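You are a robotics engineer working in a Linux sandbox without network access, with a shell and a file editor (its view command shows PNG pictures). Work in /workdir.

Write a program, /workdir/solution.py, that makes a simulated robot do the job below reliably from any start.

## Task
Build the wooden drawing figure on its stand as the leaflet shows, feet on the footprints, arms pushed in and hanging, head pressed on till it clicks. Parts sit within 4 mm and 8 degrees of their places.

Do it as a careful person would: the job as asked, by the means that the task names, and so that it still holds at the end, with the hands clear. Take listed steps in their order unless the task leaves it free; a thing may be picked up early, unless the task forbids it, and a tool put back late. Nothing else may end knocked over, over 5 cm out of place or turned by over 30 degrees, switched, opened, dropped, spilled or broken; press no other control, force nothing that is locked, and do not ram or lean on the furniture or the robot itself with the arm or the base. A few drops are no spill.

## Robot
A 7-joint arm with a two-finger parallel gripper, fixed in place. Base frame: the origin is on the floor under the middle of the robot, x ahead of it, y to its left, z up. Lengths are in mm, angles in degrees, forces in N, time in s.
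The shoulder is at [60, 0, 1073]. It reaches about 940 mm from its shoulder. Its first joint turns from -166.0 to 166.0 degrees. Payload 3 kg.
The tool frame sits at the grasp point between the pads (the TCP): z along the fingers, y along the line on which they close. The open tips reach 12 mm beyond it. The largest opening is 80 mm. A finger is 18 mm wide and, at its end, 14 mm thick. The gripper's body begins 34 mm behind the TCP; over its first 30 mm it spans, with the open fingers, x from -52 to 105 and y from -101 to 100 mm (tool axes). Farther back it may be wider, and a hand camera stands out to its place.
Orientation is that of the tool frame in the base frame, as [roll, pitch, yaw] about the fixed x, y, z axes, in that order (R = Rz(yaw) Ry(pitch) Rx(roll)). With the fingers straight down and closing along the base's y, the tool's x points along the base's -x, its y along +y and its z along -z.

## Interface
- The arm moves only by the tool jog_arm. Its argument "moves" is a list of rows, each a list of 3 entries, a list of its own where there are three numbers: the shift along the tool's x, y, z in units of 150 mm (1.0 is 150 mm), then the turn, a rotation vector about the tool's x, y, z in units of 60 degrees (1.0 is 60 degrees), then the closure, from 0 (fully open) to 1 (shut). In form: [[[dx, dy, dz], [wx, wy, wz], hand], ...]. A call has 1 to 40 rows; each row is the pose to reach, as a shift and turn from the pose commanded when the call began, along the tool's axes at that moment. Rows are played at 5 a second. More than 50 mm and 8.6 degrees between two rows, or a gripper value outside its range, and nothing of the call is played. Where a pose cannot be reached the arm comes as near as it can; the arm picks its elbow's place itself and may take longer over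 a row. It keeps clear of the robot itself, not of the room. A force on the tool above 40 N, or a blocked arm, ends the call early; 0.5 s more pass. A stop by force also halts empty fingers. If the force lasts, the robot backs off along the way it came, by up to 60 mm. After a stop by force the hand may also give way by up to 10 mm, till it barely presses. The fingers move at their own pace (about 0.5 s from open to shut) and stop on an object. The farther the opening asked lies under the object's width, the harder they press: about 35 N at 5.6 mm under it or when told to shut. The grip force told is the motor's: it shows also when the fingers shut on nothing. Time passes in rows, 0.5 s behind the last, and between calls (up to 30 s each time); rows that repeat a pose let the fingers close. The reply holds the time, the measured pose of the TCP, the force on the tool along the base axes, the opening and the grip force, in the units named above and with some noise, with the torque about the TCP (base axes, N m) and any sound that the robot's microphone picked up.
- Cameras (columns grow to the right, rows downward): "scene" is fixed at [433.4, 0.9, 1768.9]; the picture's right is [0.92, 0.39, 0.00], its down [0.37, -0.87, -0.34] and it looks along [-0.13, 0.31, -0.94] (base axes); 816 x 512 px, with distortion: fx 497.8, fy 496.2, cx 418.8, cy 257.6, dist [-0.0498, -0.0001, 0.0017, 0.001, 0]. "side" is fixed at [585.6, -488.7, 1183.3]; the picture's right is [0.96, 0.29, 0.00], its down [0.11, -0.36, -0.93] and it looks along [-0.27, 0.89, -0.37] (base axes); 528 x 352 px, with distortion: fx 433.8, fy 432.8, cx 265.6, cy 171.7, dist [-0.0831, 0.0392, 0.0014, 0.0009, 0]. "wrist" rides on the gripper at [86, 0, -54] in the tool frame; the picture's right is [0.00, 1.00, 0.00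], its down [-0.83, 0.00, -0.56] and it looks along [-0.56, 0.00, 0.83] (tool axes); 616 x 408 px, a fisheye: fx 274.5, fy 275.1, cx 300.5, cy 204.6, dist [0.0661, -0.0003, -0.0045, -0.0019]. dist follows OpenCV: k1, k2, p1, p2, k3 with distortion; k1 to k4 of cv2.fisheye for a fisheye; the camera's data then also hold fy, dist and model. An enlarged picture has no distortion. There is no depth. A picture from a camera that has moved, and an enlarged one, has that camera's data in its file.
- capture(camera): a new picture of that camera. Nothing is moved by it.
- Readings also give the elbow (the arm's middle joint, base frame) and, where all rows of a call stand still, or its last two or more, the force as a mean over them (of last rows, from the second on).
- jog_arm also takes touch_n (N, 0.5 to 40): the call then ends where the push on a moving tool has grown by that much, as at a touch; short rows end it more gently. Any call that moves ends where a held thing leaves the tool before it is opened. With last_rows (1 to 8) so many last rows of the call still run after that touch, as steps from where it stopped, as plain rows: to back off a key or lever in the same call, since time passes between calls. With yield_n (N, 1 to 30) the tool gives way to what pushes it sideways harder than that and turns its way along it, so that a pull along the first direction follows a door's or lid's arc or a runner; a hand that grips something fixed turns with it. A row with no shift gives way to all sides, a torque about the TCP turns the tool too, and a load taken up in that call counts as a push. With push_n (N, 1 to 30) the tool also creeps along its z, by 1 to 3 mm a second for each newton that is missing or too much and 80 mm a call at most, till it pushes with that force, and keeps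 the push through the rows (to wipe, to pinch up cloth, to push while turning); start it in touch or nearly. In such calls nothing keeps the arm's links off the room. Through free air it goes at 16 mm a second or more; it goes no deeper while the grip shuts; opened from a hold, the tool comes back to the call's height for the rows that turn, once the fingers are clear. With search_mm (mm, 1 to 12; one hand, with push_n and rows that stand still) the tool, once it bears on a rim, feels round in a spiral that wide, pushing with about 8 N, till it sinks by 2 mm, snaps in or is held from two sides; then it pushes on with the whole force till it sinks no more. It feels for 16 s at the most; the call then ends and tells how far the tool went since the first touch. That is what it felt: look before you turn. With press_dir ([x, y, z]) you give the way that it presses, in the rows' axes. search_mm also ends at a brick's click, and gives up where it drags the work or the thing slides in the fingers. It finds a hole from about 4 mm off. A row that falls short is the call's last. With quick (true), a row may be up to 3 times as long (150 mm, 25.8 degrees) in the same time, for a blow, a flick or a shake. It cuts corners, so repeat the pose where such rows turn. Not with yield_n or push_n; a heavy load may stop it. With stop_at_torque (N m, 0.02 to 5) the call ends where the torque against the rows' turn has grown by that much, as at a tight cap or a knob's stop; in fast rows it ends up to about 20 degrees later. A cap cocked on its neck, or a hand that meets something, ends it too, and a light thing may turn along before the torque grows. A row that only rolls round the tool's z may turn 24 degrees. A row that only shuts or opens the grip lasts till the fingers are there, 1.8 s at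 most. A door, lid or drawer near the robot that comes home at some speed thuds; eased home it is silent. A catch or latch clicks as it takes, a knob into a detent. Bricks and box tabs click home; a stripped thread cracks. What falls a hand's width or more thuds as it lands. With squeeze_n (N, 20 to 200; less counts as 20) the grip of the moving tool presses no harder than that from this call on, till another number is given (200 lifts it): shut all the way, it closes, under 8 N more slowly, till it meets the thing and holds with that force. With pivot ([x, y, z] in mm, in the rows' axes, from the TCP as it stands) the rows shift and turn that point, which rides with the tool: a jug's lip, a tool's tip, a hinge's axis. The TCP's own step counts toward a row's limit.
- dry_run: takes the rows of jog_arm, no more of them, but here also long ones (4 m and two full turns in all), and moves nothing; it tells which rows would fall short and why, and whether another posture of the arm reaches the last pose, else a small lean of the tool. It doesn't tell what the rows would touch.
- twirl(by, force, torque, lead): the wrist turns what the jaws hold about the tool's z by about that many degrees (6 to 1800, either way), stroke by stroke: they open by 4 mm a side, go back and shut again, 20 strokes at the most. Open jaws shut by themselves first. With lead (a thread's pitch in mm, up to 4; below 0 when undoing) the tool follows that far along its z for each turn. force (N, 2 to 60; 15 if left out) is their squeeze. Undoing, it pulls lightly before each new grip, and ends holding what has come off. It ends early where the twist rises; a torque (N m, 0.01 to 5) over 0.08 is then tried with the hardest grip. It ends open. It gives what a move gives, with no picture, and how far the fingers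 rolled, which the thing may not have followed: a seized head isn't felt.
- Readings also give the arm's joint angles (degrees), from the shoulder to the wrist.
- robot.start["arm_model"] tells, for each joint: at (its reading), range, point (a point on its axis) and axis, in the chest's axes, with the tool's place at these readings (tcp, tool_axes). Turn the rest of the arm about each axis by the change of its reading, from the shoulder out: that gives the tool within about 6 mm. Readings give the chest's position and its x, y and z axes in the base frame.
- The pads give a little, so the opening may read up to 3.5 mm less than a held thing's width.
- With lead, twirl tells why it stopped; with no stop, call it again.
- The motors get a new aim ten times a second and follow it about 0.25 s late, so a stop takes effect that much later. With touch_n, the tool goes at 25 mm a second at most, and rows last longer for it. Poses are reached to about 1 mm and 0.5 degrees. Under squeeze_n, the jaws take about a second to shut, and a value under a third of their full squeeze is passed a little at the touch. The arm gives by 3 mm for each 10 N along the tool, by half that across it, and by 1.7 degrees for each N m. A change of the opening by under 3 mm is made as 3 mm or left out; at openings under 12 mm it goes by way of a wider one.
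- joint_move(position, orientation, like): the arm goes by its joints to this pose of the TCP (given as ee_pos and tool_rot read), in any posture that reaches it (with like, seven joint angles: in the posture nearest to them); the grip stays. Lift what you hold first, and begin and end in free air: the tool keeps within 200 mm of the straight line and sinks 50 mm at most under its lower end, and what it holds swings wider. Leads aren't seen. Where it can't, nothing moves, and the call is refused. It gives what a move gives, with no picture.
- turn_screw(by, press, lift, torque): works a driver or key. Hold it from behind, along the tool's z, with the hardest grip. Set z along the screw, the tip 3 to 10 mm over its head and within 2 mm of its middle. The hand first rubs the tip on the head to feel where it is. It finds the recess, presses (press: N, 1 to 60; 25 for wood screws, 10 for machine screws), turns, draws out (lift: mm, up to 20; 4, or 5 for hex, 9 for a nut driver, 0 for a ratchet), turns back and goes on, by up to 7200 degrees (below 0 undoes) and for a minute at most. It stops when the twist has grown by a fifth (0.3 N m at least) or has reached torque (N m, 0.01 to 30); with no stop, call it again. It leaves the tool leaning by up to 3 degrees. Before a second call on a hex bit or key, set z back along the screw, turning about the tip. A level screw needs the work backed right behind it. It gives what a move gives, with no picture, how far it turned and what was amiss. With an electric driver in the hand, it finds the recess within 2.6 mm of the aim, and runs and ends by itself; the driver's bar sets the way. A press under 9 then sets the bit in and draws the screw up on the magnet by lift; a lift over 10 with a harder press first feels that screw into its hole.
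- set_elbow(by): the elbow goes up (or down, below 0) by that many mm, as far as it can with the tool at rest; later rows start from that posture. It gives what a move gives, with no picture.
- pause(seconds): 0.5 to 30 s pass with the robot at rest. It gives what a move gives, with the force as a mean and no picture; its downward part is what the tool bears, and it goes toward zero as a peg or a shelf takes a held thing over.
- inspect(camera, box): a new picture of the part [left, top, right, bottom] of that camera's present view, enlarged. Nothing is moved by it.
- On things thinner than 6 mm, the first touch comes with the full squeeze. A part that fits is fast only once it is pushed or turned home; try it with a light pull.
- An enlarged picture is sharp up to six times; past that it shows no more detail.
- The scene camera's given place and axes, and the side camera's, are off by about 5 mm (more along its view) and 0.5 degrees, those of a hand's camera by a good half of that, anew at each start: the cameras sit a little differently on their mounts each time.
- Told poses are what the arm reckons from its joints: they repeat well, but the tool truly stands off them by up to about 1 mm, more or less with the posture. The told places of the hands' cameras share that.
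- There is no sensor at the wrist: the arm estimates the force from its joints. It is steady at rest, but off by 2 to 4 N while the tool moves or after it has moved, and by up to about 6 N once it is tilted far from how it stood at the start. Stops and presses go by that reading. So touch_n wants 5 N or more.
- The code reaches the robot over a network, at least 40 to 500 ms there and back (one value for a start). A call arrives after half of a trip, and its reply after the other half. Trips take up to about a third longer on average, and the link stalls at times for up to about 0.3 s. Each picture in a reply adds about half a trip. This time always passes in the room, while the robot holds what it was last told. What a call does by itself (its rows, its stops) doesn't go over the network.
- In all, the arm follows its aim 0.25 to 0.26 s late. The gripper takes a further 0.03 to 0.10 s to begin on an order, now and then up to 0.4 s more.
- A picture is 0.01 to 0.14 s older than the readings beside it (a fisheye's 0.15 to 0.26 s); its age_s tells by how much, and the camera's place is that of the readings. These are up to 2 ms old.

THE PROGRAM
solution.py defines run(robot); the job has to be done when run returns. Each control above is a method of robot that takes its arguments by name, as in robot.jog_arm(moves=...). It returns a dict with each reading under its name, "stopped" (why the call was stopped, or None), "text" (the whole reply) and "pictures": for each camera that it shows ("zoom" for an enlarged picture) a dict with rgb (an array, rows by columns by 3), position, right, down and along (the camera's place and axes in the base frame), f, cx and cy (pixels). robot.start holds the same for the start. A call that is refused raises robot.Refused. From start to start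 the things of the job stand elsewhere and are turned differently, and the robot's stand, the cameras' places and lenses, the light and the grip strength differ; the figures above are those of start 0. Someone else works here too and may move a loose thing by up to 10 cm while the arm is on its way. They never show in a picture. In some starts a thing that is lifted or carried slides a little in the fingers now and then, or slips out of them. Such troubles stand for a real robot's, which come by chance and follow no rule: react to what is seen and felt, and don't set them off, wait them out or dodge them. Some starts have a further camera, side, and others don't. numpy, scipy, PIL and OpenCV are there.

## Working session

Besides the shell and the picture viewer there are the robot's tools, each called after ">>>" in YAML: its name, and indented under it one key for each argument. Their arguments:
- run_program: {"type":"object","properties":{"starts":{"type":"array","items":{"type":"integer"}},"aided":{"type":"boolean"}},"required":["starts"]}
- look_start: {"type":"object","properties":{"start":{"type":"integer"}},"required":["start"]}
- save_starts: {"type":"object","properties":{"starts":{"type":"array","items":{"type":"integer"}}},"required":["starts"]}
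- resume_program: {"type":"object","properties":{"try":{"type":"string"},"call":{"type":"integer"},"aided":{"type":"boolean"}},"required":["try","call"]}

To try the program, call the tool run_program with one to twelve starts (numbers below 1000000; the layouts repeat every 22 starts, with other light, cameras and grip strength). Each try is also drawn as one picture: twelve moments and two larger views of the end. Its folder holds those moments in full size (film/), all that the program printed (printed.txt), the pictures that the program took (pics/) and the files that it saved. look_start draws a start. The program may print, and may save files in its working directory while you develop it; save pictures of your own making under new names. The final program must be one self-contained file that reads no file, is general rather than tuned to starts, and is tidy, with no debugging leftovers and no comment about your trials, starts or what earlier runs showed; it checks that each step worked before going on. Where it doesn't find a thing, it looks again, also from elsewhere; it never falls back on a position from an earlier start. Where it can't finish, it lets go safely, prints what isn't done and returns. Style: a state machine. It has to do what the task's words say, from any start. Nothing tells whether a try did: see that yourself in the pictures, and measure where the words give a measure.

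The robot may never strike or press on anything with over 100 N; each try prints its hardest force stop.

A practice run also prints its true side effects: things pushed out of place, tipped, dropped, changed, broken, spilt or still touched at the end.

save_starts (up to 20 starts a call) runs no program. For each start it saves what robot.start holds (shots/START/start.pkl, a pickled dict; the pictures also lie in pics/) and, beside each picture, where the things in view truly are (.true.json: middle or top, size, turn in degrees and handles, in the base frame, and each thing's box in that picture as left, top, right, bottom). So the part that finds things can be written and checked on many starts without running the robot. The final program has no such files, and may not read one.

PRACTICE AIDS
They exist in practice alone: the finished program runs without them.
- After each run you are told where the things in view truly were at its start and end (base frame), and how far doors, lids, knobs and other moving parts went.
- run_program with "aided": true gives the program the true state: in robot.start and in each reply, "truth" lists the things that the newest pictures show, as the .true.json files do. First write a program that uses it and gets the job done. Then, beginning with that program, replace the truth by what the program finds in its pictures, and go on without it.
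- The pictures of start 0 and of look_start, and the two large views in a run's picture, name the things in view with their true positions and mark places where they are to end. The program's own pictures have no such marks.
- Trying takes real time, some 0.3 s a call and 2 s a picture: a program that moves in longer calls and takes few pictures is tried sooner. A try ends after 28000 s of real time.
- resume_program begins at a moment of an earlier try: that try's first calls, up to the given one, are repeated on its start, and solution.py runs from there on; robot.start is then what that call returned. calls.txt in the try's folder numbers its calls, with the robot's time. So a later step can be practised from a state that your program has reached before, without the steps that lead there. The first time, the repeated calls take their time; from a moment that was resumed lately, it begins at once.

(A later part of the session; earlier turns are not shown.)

View /tmp/m.png

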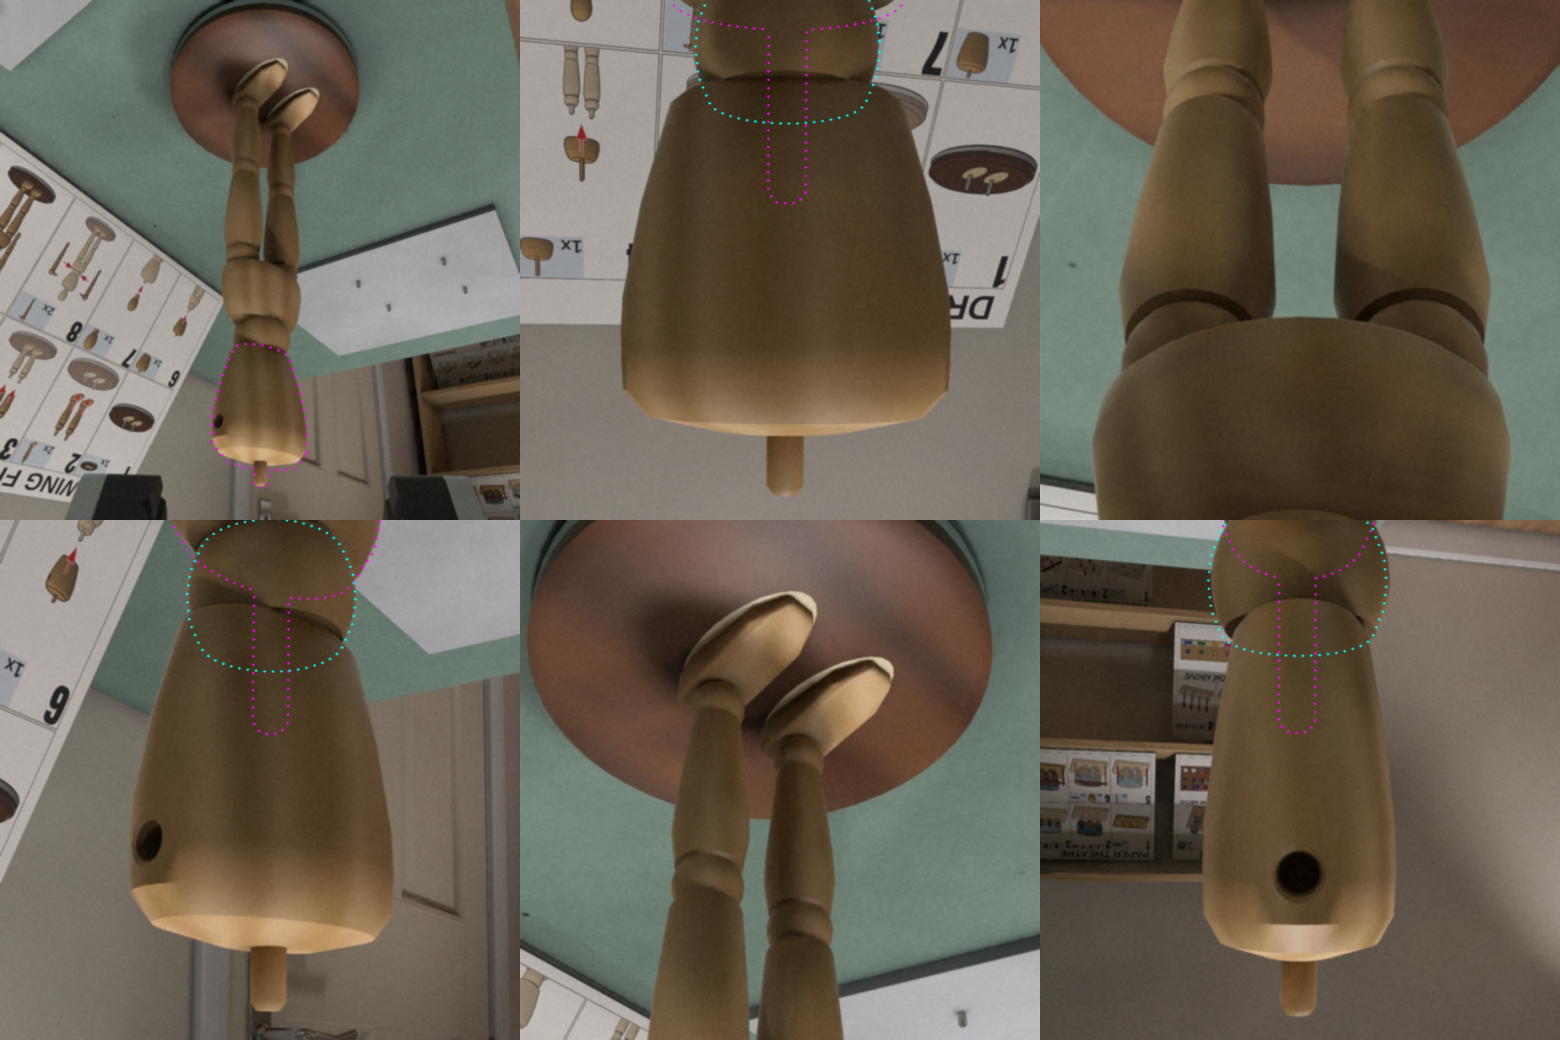

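```bash
cd /workdir && ls && ls dev src runs | head -120 && wc -l src/*.py && cat src/a_head.py
```

```text
dev
pics
runs
shots
solution.py
src
start0
dev:
base.py
build.sh
c1.py
e1.py
e10.py
e11.py
e12.py
e13.py
e14.py
e15.py
e16.py
e2.py
e3.py
e4.py
e5.py
e6.py
e7.py
e8.py
e9.py
g1.py
g2.py
g3.py
g4.py
g5.py
g6.py
g7.py
geo.py
kin.py
lib.py
model0.py
mont.py
s1.py
t1.py
t10.py
t11.py
t12.py
t13.py
t14.py
t15.py
t2.py
t3.py
t4.py
t5.py
t6.py
t7.py
t8.py
t9.py
wrap.py
xp.py
xq.py

runs:
003_start0
004_start0
005_start0
006_start13
006_start5
007_start13
008_start13
009_start0
010_start0
011_start0
012_start0
013_start0
014_start0
015_start0
016_start4
016_start7
017_start1
017_start10
017_start12
017_start15
017_start8
017_start9
018_start10
018_start12
019_start0
020_start0
021_start0
022_start0
023_start0
024_start0
024_start1
024_start4
025_start0
026_start0

src:
a_head.py
b_chain.py
c_vision.py
d_find.py
e_room.py
e_tell.py
f_hand.py
g_plan.py
h_job.py
  276 src/a_head.py
   70 src/b_chain.py
  253 src/c_vision.py
  238 src/d_find.py
  164 src/e_room.py
   67 src/e_tell.py
  188 src/f_hand.py
  253 src/g_plan.py
  466 src/h_job.py
 1975 total
"""Builds the wooden drawing figure on its stand.

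Things are found and measured by matching their known outlines to pictures of the hand camera. A state machine
then takes the parts in the leaflet's order: look, grip, measure the part in the hand, put it on, check it.
Lengths are in mm, angles in degrees, forces in N. A pose is a 4 x 4 matrix, in the base frame unless named otherwise.
"""
import copy
import math
from collections import Counter
from dataclasses import dataclass, replace

import cv2
import numpy as np
from scipy import ndimage
from scipy.spatial import ConvexHull, cKDTree
from scipy.spatial.transform import Rotation

X, Y, Z = np.eye(3)


# ---------------------------------------------------------------------------------------------------- geometry

def unit(v):
    return np.asarray(v, float) / np.linalg.norm(v)


def heading(azimuth):
    return np.array([math.cos(math.radians(azimuth)), math.sin(math.radians(azimuth)), 0.0])


def azimuth_of(v):
    return math.degrees(math.atan2(v[1], v[0]))


def angle_between(a, b):
    return math.degrees(math.acos(np.clip(unit(a) @ unit(b), -1, 1)))


def pose(p=(0, 0, 0), R=np.eye(3)):
    T = np.eye(4)
    T[:3, :3], T[:3, 3] = R, p
    return T


def shift(x=0.0, y=0.0, z=0.0):
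    return pose((x, y, z))


def moved(T, by):
    return pose(by) @ T


def turn(axis, degrees, about=(0, 0, 0)):
    R = Rotation.from_rotvec(np.multiply(axis, degrees), degrees=True).as_matrix()
    return pose(about - R @ about, R)


def axes(z, x):
    """The rotation with this z axis whose x axis is nearest to x."""
    z = unit(z)
    x = unit(x - z * (x @ z))
    return np.column_stack([x, np.cross(z, x), z])


def apply(T, points):
    """Points moved by a pose, or by each of several poses."""
    moved_points = np.asarray(points, float) @ np.swapaxes(T[..., :3, :3], -1, -2)
    return moved_points + (T[:3, 3] if T.ndim == 2 else T[:, None, :3, 3])


def invert(T):
    return pose(-T[:3, :3].T @ T[:3, 3], T[:3, :3].T)


def rotation_vector(R):
    return Rotation.from_matrix(R).as_rotvec(degrees=True)


def backed(tools, distance):
    return tools @ shift(z=-distance)


def line(start, end, step=8):
    """The poses on a straight way, with the end's attitude."""
    way = (start - end)[:3, 3]
    return np.array([moved(end, way * share) for share in np.linspace(1, 0, int(np.linalg.norm(way) / step) + 2)])


def ring(axis, radius, count):
    """Shifts all round, square to an axis."""
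    return [axes(axis, unit((1, 2, 3))) @ heading(360 * i / count) * radius for i in range(count)]


def grid(*ticks):
    return np.stack(np.meshgrid(*ticks, indexing="ij"), -1).reshape(-1, len(ticks))


def box(low, high):
    return grid(*zip(low, high)).astype(float)


def lathe(*rings, at=(0, 0, 0)):
    """Points of a convex turned body; a ring is (z, radius) or (z, half width along x, half width along y)."""
    a = np.linspace(0, 2 * np.pi, 40, endpoint=False)
    return np.vstack([np.column_stack([r[1] * np.cos(a), r[-1] * np.sin(a), np.full(len(a), r[0])])
                      for r in rings]) + at


def peg(root, tip):
    return lathe((root, 3.5), (tip - 1.7, 3.5), (tip, 2.35))


class Shape:
    """A body made of convex pieces, in its own frame."""

    def __init__(self, *pieces, cell=3.0):
        self.pieces = pieces
        self.corners = np.vstack(pieces)
        self.low, self.high = self.corners.min(0), self.corners.max(0)
        self.middle = (self.low + self.high) / 2
        self.radius = np.linalg.norm(self.corners - self.middle, axis=1).max()
        self.faces = [ConvexHull(p, qhull_options="QJ").equations for p in pieces]
        cells = grid(*[np.arange(m - cell * n, m + cell * n + 1, cell)
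                       for m, n in zip(self.middle, np.ceil((self.high - self.middle) / cell) + 3)])
        depth, normal = self.distance(cells)
        self.inside = cells[depth < 0]
        self.around = cells[(depth > 1.5 * cell) & (depth < 3 * cell)]
        near = np.abs(depth) < cell * 0.6
        self.skin = cells[near] - depth[near, None] * normal[near]

    def distance(self, points):
        """How far points lie outside the body (about), and the outward direction there."""
        depth, normal = np.full(len(points), np.inf), np.zeros((len(points), 3))
        for faces in self.faces:
            gaps = points @ faces[:, :3].T + faces[:, 3]
            face, gap = gaps.argmax(1), gaps.max(1)
            nearer = gap < depth
            depth[nearer], normal[nearer] = gap[nearer], faces[face[nearer], :3]
        return depth, normal


@dataclass(eq=False)
class Thing:
    kind: str
    T: np.ndarray

    @property
    def shape(self):
        return SHAPES[self.kind]

    @property
    def middle(self):
        return apply(self.T, self.shape.middle)

    @property
    def corners(self):
        return apply(self.T, self.shape.corners)

    @property
    def pieces(self):
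        return [apply(self.T, p) for p in self.shape.pieces]

    @property
    def skin(self):
        return apply(self.T, self.shape.skin)


# ---------------------------------------------------------------------------------------------------- the kit
# A part's frame: the origin in the mouth of its hole, z up as built, toes towards -y. An arm's origin is in its
# shoulder ball, with the peg along x. The stand's origin is on its top, between the pins.

HALF_FOOT = np.array([[7.9, 10.6, 0], [10.1, -19.1, 0], [5.2, -34.6, 0], [6.5, 10.7, 11], [8.6, -6.4, 10.2],
                      [9.4, -20.8, 6.9], [5.5, -34.5, 4.9]])
SHAPES = {
    "lower leg": Shape(np.vstack([HALF_FOOT, HALF_FOOT * [-1, 1, 1]]),
                       lathe((10.5, 5), (13.1, 7.1), (16.7, 8), (19.1, 7.5), (21.2, 6.5)),
                       lathe((21.2, 6.8), (59.2, 10.52), (71, 9.2)),
                       lathe((70.5, 7.6), (72.4, 8.5), (77.8, 9.5), (81.4, 8.9), (84, 7.45)), peg(84, 100)),
    "thigh": Shape(lathe((0, 9.55), (44.2, 12.6), (56.9, 10.55)),
                   lathe((57, 8.5), (60.1, 10), (63.7, 10.5), (68, 9.5), (70.9, 7.45)), peg(70.9, 84.9)),
    "hip block": Shape(lathe((0, 26, 16.1), (2.8, 28.9, 17.9), (12, 29.35, 18.2), (25.7, 26.6, 16.5),
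                             (34, 21.2, 13.1)), peg(34, 70)),
    "waist ball": Shape(lathe((0, 14.6), (4.6, 16.45), (9, 16.95), (13.4, 16.45), (18, 14.5))),
    "chest block": Shape(lathe((0, 19.8, 11.9), (18, 26.6, 16), (38.8, 30.9, 18.55), (54, 30.6, 18.35),
                               (62, 22, 13.2)), peg(62, 74)),
    "head": Shape(lathe((0, 7.52), (11, 7.52)),
                  lathe((11, 7.55), (15, 11), (23.8, 14.15), (34, 15.5), (43, 14.3), (49.6, 10.45), (52.6, 4.8))),
    "arm": Shape(lathe(*[(11 * math.sin(a), 11 * math.cos(a)) for a in np.linspace(-1.4, 1.4, 11)]),
                 peg(8, 27)[:, [2, 0, 1]],
                 lathe((-8, 7.4), (-21.6, 8.3), (-56, 6.5)), lathe((-56, 6.4), (-67, 6.7), (-80, 6), (-108, 4.1)),
                 lathe((-108, 3, 4.5), (-117.3, 3.7, 8.7), (-128, 2.9, 6.4), (-132, 0.9, 2.2))),
    "stand": Shape(lathe((-22, 72), (0, 72)), *[lathe((0, 3), (20, 3), at=(x, 0, 0)) for x in (-17, 17)], cell=5),
    "board": Shape(box((-130, -150, -9), (130, 150, 0)), cell=8),
    "hanger": Shape(box((-12, -12, 0), (12, 12, 128)), box((-30.5, -12, 128), (30.5, 12, 152)), cell=4),
    "leaflet": Shape(np.vstack([box((-210, 0, 0), (210, 4, 0)), box((-210, 189, 265), (210, 193, 265))]), cell=12),
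}
FOOTPRINTS = [lathe((0, 12.1, 26.1), at=(x, -12, 0)) for x in (-17, 17)]
ROUND = ("thigh", "waist ball", "head")
# The ways a part can rest: what points up then, and the step in degrees at which its heading is tried.
RESTING = {
    "lower leg": [(Z, 15), ((1, 0.15, 0), 12), ((-1, 0.15, 0), 12), (-Y, 12)],
    "thigh": [(Z, 360), ((1, 0, -0.03), 12)],
    "hip block": [(Z, 15), (Y, 15)],
    "waist ball": [(Z, 360), ((0.5, 0, 0.87), 45), (X, 30)],
    "chest block": [(Z, 15), ((0, 1, 0.1), 15)],
    "head": [((0.97, 0, 0.22), 15), (Z, 360)],
    "arm": [((-0.25, 0.97, 0), 8), ((-0.25, -0.97, 0), 8), (X, 8)],
}
BOARD_PINS = np.vstack([lathe((3, 3), (9, 3), at=(x, y, 0))[::10]
                        for x, y in ((-3, 14), (75, 23), (-8, -86), (71, -81))])


@dataclass
class Site:
    """Where a part may be gripped: a height on its axis and its width there. The jaws may have any heading round the
    axis unless `spins` are given (at 0 they close along y), and are square to it unless `skew` says otherwise."""
    height: float
    width: float
    cost: float = 0
    spins: tuple = ()
    skew: float = 0


GRIP_SITES = {
    "lower leg": [Site(69, 21), Site(56, 21.5, 0.1), Site(42, 19.5, 0.5), Site(93, 7, 1.5)],
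    "thigh": [Site(52, 25), Site(43, 25.5), Site(28, 24.5, 0.4), Site(79, 7, 1.5)],
    "hip block": [Site(47, 7), Site(58, 7, 0.3), Site(16, 37, 0.4, (0, 180)), Site(14, 59, 1, (90, 270))],
    "waist ball": [Site(9, 34)],
    "chest block": [Site(44, 37, 0, (0, 180)), Site(32, 37, 0.5, (0, 180)), Site(44, 62, 0.6, (90, 270)),
                    Site(69, 7, 2)],
    "head": [Site(33, 31), *[Site(32, 35, 1, skew=a) for a in (-25, 25)],
             *[Site(31, 41, 2, skew=a) for a in (-45, 45)], Site(26.3, 54, 4, skew=90)],
    "arm": [Site(-30, 17, 0.3), Site(-44, 16), Site(-55, 14.5), Site(-66, 13.5), Site(-76, 13.5, 0.15),
            Site(-88, 12.5, 0.5), Site(-100, 11, 1.2)],
}


@dataclass(eq=False)
class Slot:
    """A place in the figure: its pose on the stand, the slots whose pegs or holes take it, and the way in."""
    name: str
    kind: str
    T: np.ndarray
    carriers: tuple
    travel: float

    @property
    def axis(self):
        """The direction in which the part comes off, in its own frame."""
        return -X if self.kind == "arm" else Z


SIDES = {"right": -1, "left": 1}
STEPS = [
    [Slot(f"{side} lower leg", "lower leg", shift(17 * s), (), 20) for side, s in SIDES.items()],
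    [Slot(f"{side} thigh", "thigh", shift(17 * s, 0, 84), (f"{side} lower leg",), 16) for side, s in SIDES.items()],
    [Slot("hip block", "hip block", shift(z=155), ("right thigh", "left thigh"), 14)],
    [Slot("waist ball", "waist ball", shift(z=189), ("hip block",), 36)],
    [Slot("chest block", "chest block", shift(z=207), ("hip block",), 18)],
    [Slot("head", "head", shift(z=269), ("chest block",), 12)],
    [Slot(f"{side} arm", "arm", shift(42 * s, 0, 253.5) @ turn(Z, 90 + 90 * s), ("chest block",), 16)
     for side, s in SIDES.items()],
]
SLOTS = {slot.name: slot for step in STEPS for slot in step}

NOMINAL_TABLE_HEIGHT = 741
TALLEST_THING = 280
TRANSIT_MARGIN = 18
RELEASE_PLAY = 8
LAST_LOOK = 45
BACK_OFF = 75
EMPTY_GAP = 2
START_HEIGHT = 1150
GOOD_SUPPORT = 0.6
LEAST_SUPPORT = 0.35
MOST_SETBACKS = 10
```

```bash
cd /workdir && cat src/h_job.py
```

```text
# ---------------------------------------------------------------------------------------------------- the job

class Job:
    """The state machine. A state does one step, checks it and returns the next state; trouble leads to `recover`."""

    def __init__(self, robot):
        self.robot, self.hand, self.room = robot, Hand(robot), Room()
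        self.pilot, self.chain = Pilot(self.hand, self.room), self.hand.chain
        self.plan = None
        self.zones, self.way_back = [], []
        self.at_figure = False
        self.counts = Counter()

    def run(self):
        state = self.find_stand
        while state:
            try:
                state = state()
            except Trouble as trouble:
                print(f"{state.__name__}: {trouble}")
                state = self.after_trouble()

    def count(self, event):
        """Counts an event at this stage of the figure, and tells how often it came before."""
        self.counts[event, len(self.room.built)] += 1
        return self.counts[event, len(self.room.built)] - 1

    def so_far(self, event):
        return self.counts[event, len(self.room.built)]

    def facing(self, point):
        """The azimuth from which to look at a point: from the robot, and from a little elsewhere after setbacks."""
        return azimuth_of(-point) + (0, 12, -12)[self.so_far("setback") % 3]

    def look_again(self, point):
        """Notes that the place round a point, or the board there, is to be surveyed."""
        near = [board.T[:3, 3] for board in self.room.boards if np.linalg.norm(board.T[:2, 3] - point[:2]) < 110]
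        centre = near[0] if near else np.r_[point[:2], self.room.table_height + 9]
        if all(np.linalg.norm(centre - zone) > 100 for zone in self.zones):
            self.zones.append(centre)

    def tool_at_goal(self, out=0.0):
        """The tool pose that has the held part so many mm short of its goal."""
        return moved(self.plan.goal.T @ invert(self.hand.load.T), self.plan.goal.out * out)

    # ------------------------------------------------------------------------------------------------ finding

    def find_stand(self):
        hand, room = self.hand, self.room
        hand.slide(moved(hand.at, Z * max(0, START_HEIGHT - hand.at[2, 3])))
        azimuth = (None, 20, 70, -30, 120, -80)[self.count("look round") % 6]
        views = []
        if azimuth is not None:
            spot = 480 * heading(azimuth) + Z * room.table_height
            views = self.pilot.views(spot + lathe((0, 420)), (azimuth + 180, 72, 500))
        for view in views + [View(self.robot.capture(camera="scene")["pictures"]["scene"], np.ones(3))]:
            room.stand = find_stand([view], room.table_height, view.on_plane(view.centre[None], room.table_height)[0], 600)
            if room.stand:
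                return self.map_table
        raise Trouble("the stand is not in sight")

    def map_table(self):
        """Finds the leaflet, the boards and the table's edge, and how the hand camera sits on its mount."""
        room, centre = self.room, self.room.stand.T[:3, 3]
        facing, wide = self.facing(centre), []
        for aside in (-250, 0, 250):
            wide += self.pilot.views(centre + heading(facing + 90) * aside + lathe((0, 420)), (facing - aside / 10, 72, 500))
        stand = wide and find_stand(wide, room.table_height, centre, 150)
        leaflet = stand and find_leaflet(wide, room.table_height, centre)
        if not leaflet:
            raise Trouble("the stand and the leaflet are not both in sight")
        room.stand, room.leaflet, centre = stand, leaflet, stand.T[:3, 3]
        sights = ((0, 85, 300), (110, 65, 230), (50, 60, 200), (0, 45, 200), (-100, 60, 210), (-50, 80, 240))
        close = self.pilot.views(centre + lathe((0, 75)), *[(facing + a, e, d) for a, e, d in sights])
        mount, fit = fit_mount(close + wide, stand.T)
        if fit.support < 0.8 or len(close) < 4:
            raise Trouble("the footprints do not show clearly")
        self.hand.mount, room.stand.T, room.table_height = mount, fit.T, fit.T[2, 3] + stand.shape.low[2]
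        room.leaflet = find_leaflet(wide, room.table_height, centre) or leaflet
        room.boards = find_boards(wide, room.table_height, centre, 520, room.leaflet)
        room.table = TableTop(wide, room.table_height, centre, room.boards + [room.stand])
        for board in sorted(room.boards, key=lambda board: -board.T[:3, 3] @ room.leaflet.T[:3, 0]):
            self.look_again(board.T[:3, 3])
        return self.choose

    def survey(self):
        """Finds the things round the next place on the list, from five sides."""
        room, centre = self.room, self.zones.pop(0)
        sights = [(self.facing(centre) + a, e, 450) for a, e in ((-75, 58), (-20, 52), (0, 85), (30, 55), (85, 60))]
        views = self.pilot.views(centre + lathe((-15, 215), (45, 215)), *sights)
        if len(views) < 3:
            raise Trouble("a place on the table cannot be seen from enough sides")
        for board in find_boards(views, room.table_height, centre, 110, room.leaflet):
            room.boards = [board] + [b for b in room.boards if np.linalg.norm(b.middle - board.middle) > 200]
            room.hanger = find_hanger(views, board) or room.hanger
        wanted = [slot.kind for slot in SLOTS.values() if slot.name not in room.built]
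        found, strays = find_parts(views, room, centre, 290, wanted)
        for part in room.loose:
            if (np.linalg.norm(part.middle - centre) > 200 and all(overlap(part, other) < 0.1 for other in found)
                    and sum(other.kind == part.kind for other in found) < wanted.count(part.kind)):
                found.append(part)
        room.loose = found
        room.clutter = np.vstack([room.clutter[np.linalg.norm(room.clutter - centre, axis=1) > 290],
                                  strays[np.linalg.norm(strays - centre, axis=1) < 220]])
        return self.choose

    def search(self):
        """Picks the next place to look for a missing part: the boards, the stand, then the rest of the table."""
        room = self.room
        spots = apply(room.leaflet.T, grid((-175, 175, -600, 600), (-120, -330), (9,)))
        spots = spots[(room.table.depth(spots) > -60) & (np.linalg.norm(spots[:, :2], axis=1) < 900)]
        places = [thing.T[:3, 3] for thing in [room.stand] + room.boards] + list(spots)
        searches = self.count("search")
        if searches >= 2 * len(places):
            return self.finish
        self.look_again(places[searches % len(places)])
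        return self.survey

    def find_figure(self):
        """Finds the stand again, with all that is built on it."""
        room, centre = self.room, self.room.stand.T[:3, 3]
        sights = [(self.facing(centre) + a, e, 520) for a, e in ((-50, 60), (0, 75), (50, 60))]
        views = self.pilot.views(centre + lathe((0, 190), (150, 150)), *sights)
        T = find_figure(views, room) if views else None
        if T is None:
            raise Trouble("the stand is not in sight")
        change = T @ invert(room.stand.T)
        for thing in [room.stand, *room.built.values()]:
            thing.T = change @ thing.T
        self.at_figure = False
        return self.replan if self.hand.load else self.check

    # ------------------------------------------------------------------------------------------------ taking

    def choose(self):
        """Plans the next move: a touch-up of a built part, else the next part in the leaflet's order."""
        room, slots = self.room, self.room.open_slots()
        if self.zones:
            return self.survey
        for slot in (SLOTS[name] for name in room.built):
            out, spin = room.misfit(slot)
            if (out > 2.2 or abs(spin) > 3.5) and self.count(f"touch up the {slot.name}") < 3:
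                self.plan = plan_touch_up(room, self.chain, slot)
                if self.plan:
                    return self.approach
        if not slots:
            return self.finish
        parts = [part for part in room.loose if part.kind == slots[0].kind]
        if not parts:
            return self.search
        self.plan = plan_step(room, self.chain, slots)
        if not self.plan and self.count("detour") < 4:
            self.plan = plan_detour(room, self.chain, slots[0].kind)
        if not self.plan:
            self.look_again(parts[0].middle)
            raise Trouble(f"the {slots[0].kind} cannot be gripped where it is")
        return self.approach

    def locate(self, part, views):
        slot = self.plan.goal.slot
        loose = part in self.room.loose
        fit = measure_loose(views, self.room, part) if loose else measure_built(views, self.room, slot, False)
        if fit.support < (0.5 if loose else LEAST_SUPPORT):
            self.look_again(part.middle)
            raise Trouble(f"the {part.kind} is not where it was")
        if not loose:
            self.plan.goal.T = moved(self.plan.goal.T, (fit.T - part.T)[:3, 3])
        part.T = fit.T

    def approach(self):
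        """Comes up to the part with open jaws, and measures it on the way."""
        hand, room, part, grip = self.hand, self.room, self.plan.part, self.plan.grip
        hand.set_gap(grip.opening)
        if not self.pilot.travel(approach(grip.on(part), grip.overhead)[-1], like=grip.q):
            raise Trouble(f"there is no clear way to the {part.kind}")
        views = [hand.photograph(part.middle + lathe((0, 130)))]
        if part in room.loose:
            self.locate(part, views)
            if shows_strays(views[0], room) and not self.count("strays"):
                self.look_again(part.middle)
                raise Trouble("something has been moved")
        self.way_back = [hand.at]
        hand.slide(backed(grip.on(part), LAST_LOOK))
        self.locate(part, views + [hand.photograph(part.corners)])
        return self.take

    def take(self):
        """Grips the part, and lifts it out unless it is only to be touched up."""
        hand, room, part, grip = self.hand, self.room, self.plan.part, self.plan.grip
        tool = grip.on(part)
        tool = moved(tool, Z * max(0, -0.7 - room.headroom(apply(tool, np.vstack(hand_pieces(grip.opening)))).min()))
        if Clearance(room, self.chain, part).of_hand(approach(tool, False)[:3], grip.opening).min() < -2.5:
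            raise Trouble(f"there is less room round the {part.kind} than it seemed")
        self.way_back.append(backed(tool, LAST_LOOK))
        hand.slide(backed(tool, LAST_LOOK))
        if hand.slide(backed(tool, 10), 5, touch=10) or hand.slide(tool, 2.5, touch=10):
            if np.linalg.norm((hand.at - tool)[:3, 3]) > 2.5:
                self.look_again(part.middle)
                raise Trouble(f"the fingers met something on the way to the {part.kind}")
            hand.slide(backed(hand.at, 1))
        hold = invert(hand.at) @ turn(Z, grip.twist, tool[:3, 3]) @ part.T
        hand.set_gap(0)
        if not max(grip.width - 5, EMPTY_GAP) < hand.gap < max(grip.width + 3, grip.opening - 16):
            self.look_again(part.middle)
            raise Trouble(f"the jaws did not close on the {part.kind}")
        hand.load = Thing(part.kind, hold)
        if part not in room.loose:
            return self.set_right
        room.loose.remove(part)
        self.way_back = [moved(tool, by) for by in self.plan.exit[::-1]]
        self.go_back()
        return self.carry

    # ------------------------------------------------------------------------------------------------ joining

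    def carry(self):
        if not self.pilot.travel(self.tool_at_goal(self.plan.goal.standoff), like=self.plan.q):
            raise Trouble("there is no clear way to the part's place")
        return self.check_hold

    def measure_hold(self):
        hand = self.hand
        view = hand.photograph(hand.carried().corners, of_load=True)
        fit = measure_held(view, hand.at, hand.carried())
        if fit.support < LEAST_SUPPORT:
            raise Trouble(f"the {hand.load.kind} cannot be made out in the jaws")
        hand.load.T = invert(hand.at) @ fit.T

    def plans_as_held(self, goals, slack):
        grip = replace(self.plan.grip, T=invert(self.hand.load.T))
        return Planner(self.room, self.chain, self.plan.part, slack).placings([grip], goals)

    def check_hold(self):
        """Measures the part in the jaws, and whether the hand still has room at its goal."""
        self.measure_hold()
        if not self.plans_as_held([self.plan.goal], 2):
            return self.replan
        self.hand.slide(self.tool_at_goal(self.plan.goal.standoff))
        return self.align if self.plan.goal.slot else self.set_down

    def replan(self):
        """Finds a goal for the part as it is held; after several tries, a place to put it down for a new grip."""
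        room, plans = self.room, []
        if self.count("replan") % 4 < 3 and self.so_far("setback") <= MOST_SETBACKS:
            slots = [slot for slot in room.open_slots() if slot.kind == self.hand.load.kind]
            plans = self.plans_as_held([goal for slot in slots for goal in slot_goals(room, slot)], 1)
        plans = plans or self.plans_as_held(rest_goals(room, self.plan.part), 1)
        if not plans or self.so_far("replan") > 3 * MOST_SETBACKS:
            return self.finish
        self.plan = plans[0]
        return self.carry

    def sights(self, target, height, count):
        """Poses round the way in, so far short of the goal, from which the camera sees most of the target."""
        hub, clearance = self.tool_at_goal(height), Clearance(self.room, self.chain)
        asides = [0 * Z] + [aside for far in (30, 45) for aside in ring(self.plan.goal.out, far, 12)]
        spots = np.array([moved(hub, aside) for aside in asides])
        merit, chosen = self.hand.would_see(spots, target), []
        for i in np.argsort(np.linalg.norm(asides, axis=1) / 300 - merit):
            apart = all(np.linalg.norm((spots[i] - other)[:3, 3]) > 45 for other in chosen)
            if merit[i] > 0.2 and len(chosen) < count and apart and self.pilot.can_slide(clearance, hub, spots[i], 3):
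                chosen.append(spots[i])
        return hub, chosen

    def measure_seat(self, views):
        """Measures what the held part goes onto, and moves the goal along."""
        room, goal = self.room, self.plan.goal
        for name in goal.slot.carriers or [None]:
            fit = measure_built(views, room, SLOTS[name], False) if name else measure_footprints(views, room)
            if fit.support < LEAST_SUPPORT:
                raise Trouble(f"the {name or 'stand'} is not where it was")
            (room.built[name] if name else room.stand).T = fit.T
        goal.T = room.seat(goal.slot) @ turn(goal.slot.axis, goal.spin)

    def align(self):
        """Looks past the held part at its seat, from afar and then from near by."""
        hand, room, goal = self.hand, self.room, self.plan.goal
        target = np.vstack([room.built[name].skin for name in goal.slot.carriers] or
                           [apply(room.stand.T, points) for points in FOOTPRINTS])
        near = some(target[np.linalg.norm(target - goal.T[:3, 3], axis=1) < 60], 150)
        self.at_figure, self.way_back, views = True, [hand.at], []
        for height, count in ((goal.standoff, 1), (goal.slot.travel + 12, 2)):
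            hub, spots = self.sights(near, height, count)
            hand.slide(hub)
            self.way_back[1:] = [hub]
            for spot in spots:
                hand.slide(spot)
                views.append(hand.photograph(target))
                if spot is spots[-1] and count > 1:
                    self.measure_hold()
                hand.slide(hub)
            if views:
                self.measure_seat(views)
        if not views:
            raise Trouble("the part's seat cannot be seen")
        return self.push_in if goal.slot.kind == "arm" else self.set_on

    def tries_at_peg(self):
        """Brings the part just short of its peg or hole, first at the measured place and after a miss all round it;
        gives the tool's seated pose for each try."""
        goal = self.plan.goal
        for hop in [0 * Z] + ring(goal.out, 2, 6) * bool(self.so_far("miss")):
            seated = moved(self.tool_at_goal(), hop)
            for out in (8, 2.5):
                self.hand.slide(moved(seated, goal.out * (goal.slot.travel + out)), 10)
            yield seated
            self.hand.slide(moved(self.hand.at, goal.out * 9), 10)
        self.count("miss")
        raise Trouble(f"the {goal.slot.name} missed its peg")

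    def press(self, seated, force):
        """Goes down till this force is felt, and tells how far above its seat the part is then."""
        touched = self.hand.slide(moved(seated, -Z * (4 + 0.3 * force)), 2, touch=force)
        if not touched:
            raise Trouble("the part met nothing")
        return (self.hand.at - seated)[2, 3]

    def set_on(self):
        """Lowers the part onto its peg; the head is pressed till it clicks."""
        slot = self.plan.goal.slot
        for seated in self.tries_at_peg():
            height = self.press(seated, 7)
            if height < slot.travel - 3:
                break
        if slot.kind == "head" or height > 2:
            height = self.press(seated, 28 if slot.kind == "head" else 14)
        if height > 3:
            raise Trouble(f"the {slot.name} does not go home")
        return self.release

    def push_in(self):
        """Pushes an arm's peg into the chest. The figure gives way too lightly to be felt, so it is watched."""
        hand, room, goal = self.hand, self.room, self.plan.goal
        chest = room.built["chest block"]
        for seated in self.tries_at_peg():
            hand.slide(moved(seated, goal.out * (goal.slot.travel - 5.5)), 2, touch=8)
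            fit = measure_built([hand.photograph(chest.corners)], room, SLOTS["chest block"], False)
            if (chest.T - fit.T)[:3, 3] @ goal.out < 2.5:
                break
        hand.slide(moved(seated, goal.out * -2.5), 2, touch=8)
        hand.slide(seated, 2)
        return self.release

    def set_right(self):
        """Turns a built part to its place and pushes it home."""
        hand, goal = self.hand, self.plan.goal
        seated = self.tool_at_goal()
        hand.slide(moved(seated, goal.out * max(0, (hand.carried().T - goal.T)[:3, 3] @ goal.out)), 3, touch=12)
        if goal.slot.kind == "arm":
            hand.slide(moved(seated, goal.out * -2), 2, touch=8)
            hand.slide(seated, 2)
        else:
            self.press(seated, 28 if goal.slot.kind == "head" else 7)
        return self.release

    def set_down(self):
        self.way_back = [self.hand.at]
        self.hand.slide(self.tool_at_goal(8), 10, touch=10)
        self.hand.slide(self.tool_at_goal(-4), 1.5, touch=6)
        return self.release

    def release(self):
        hand, room, goal = self.hand, self.room, self.plan.goal
        if goal.slot:
            room.built[goal.slot.name] = Thing(goal.slot.kind, goal.T @ turn(goal.slot.axis, -goal.spin))
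        else:
            room.loose.append(hand.carried())
            self.look_again(goal.T[:3, 3])
        self.way_back = [backed(hand.at, BACK_OFF)]
        hand.set_gap(max(self.plan.grip.width, hand.gap) + RELEASE_PLAY)
        hand.wait(1)
        self.go_back()
        if self.so_far("setback") > MOST_SETBACKS:
            return self.finish
        return self.check if goal.slot else self.choose

    def check(self):
        """Measures the built parts from two or three corners. One that is missed at two looks counts as loose."""
        room, centre = self.room, self.room.stand.T[:3, 3]
        self.at_figure = True
        if room.built:
            points = np.vstack([part.corners for part in room.built.values()])
            corners = azimuth_of(room.stand.T[:3, 0]) + np.arange(45, 360, 90)
            corners = sorted(corners, key=lambda a: angle_between(heading(a), heading(self.facing(centre))))
            has_arm = any(part.kind == "arm" for part in room.built.values())
            distance, elevation = 200 + 0.45 * np.ptp(points[:, 2]), 35 + 8 * (self.so_far("setback") % 2)
            views = self.pilot.views(points, *[(a, elevation, distance) for a in corners[:2 + has_arm]])
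            if len(views) < 2:
                raise Trouble("the figure cannot be seen from enough sides")
            fits = {name: measure_built(views, room, SLOTS[name]) for name in room.built}
            missing = [name for name, fit in fits.items() if fit.support < LEAST_SUPPORT and fit.seen > 20]
            if missing and self.count("missing") % 2 == 0:
                raise Trouble(f"the {missing[0]} is not to be seen in its place")
            for name, fit in fits.items():
                room.built[name].T = fit.T
                if name in missing or any(carrier not in room.built for carrier in SLOTS[name].carriers):
                    del room.built[name]
                    self.look_again(centre)
        self.at_figure = False
        return self.choose

    # ------------------------------------------------------------------------------------------------ trouble

    def after_trouble(self):
        setbacks = self.count("setback")
        if setbacks < MOST_SETBACKS or self.hand.load and setbacks < MOST_SETBACKS + 3:
            return self.recover
        return self.finish if setbacks < MOST_SETBACKS + 5 else None

    def go_back(self):
        """Takes the hand back into free air."""
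        while self.way_back:
            self.hand.slide(self.way_back.pop(), 15)

    def recover(self):
        """Gets the hand clear, then goes on from what it holds and from a new look at the place."""
        hand, room = self.hand, self.room
        if not room.table:
            return self.find_stand
        if hand.load:
            hand.wait(1)
        if hand.load and self.plan.part in room.built.values():
            return self.release
        if hand.closure == 1 and not hand.load:
            self.look_again(hand.at[:3, 3])
            if hand.gap > EMPTY_GAP:
                hand.set_gap(max(self.plan.grip.opening, hand.gap + 5))
            slot = self.plan.goal.slot
            if self.at_figure and slot and slot.name not in room.built:
                room.built[slot.name] = Thing(slot.kind, room.seat(slot))
        self.go_back()
        if not hand.load:
            hand.set_gap(80 if hand.closure == 1 else hand.gap)
        if self.at_figure:
            return self.find_figure
        return self.replan if hand.load else self.choose

    def finish(self):
        """Lets go of what is still held, gets clear, and tells what is not done."""
        hand, room = self.hand, self.room
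        self.go_back()
        if hand.load:
            ground = room.ground(hand.at[None, :3, 3])[0]
            hand.slide(moved(hand.at, Z * (ground - hand.carried().corners[:, 2].min() - 4)), 10, touch=6)
            self.way_back = [backed(hand.at, BACK_OFF)]
            hand.set_gap(hand.gap + RELEASE_PLAY)
            self.go_back()
        self.pilot.travel(moved(hand.at, Z * 60))
        return None

    def report(self):
        faults = []
        for name, slot in SLOTS.items():
            if name not in self.room.built:
                faults.append(f"the {name} is not on the figure")
            elif np.any(np.abs(self.room.misfit(slot)) > (4, 8)):
                faults.append(f"the {name} does not sit right")
        print("Not done: " + "; ".join(faults) + "." if faults else "The figure is built.")


def run(robot):
    job = Job(robot)
    job.run()
    job.report()
```

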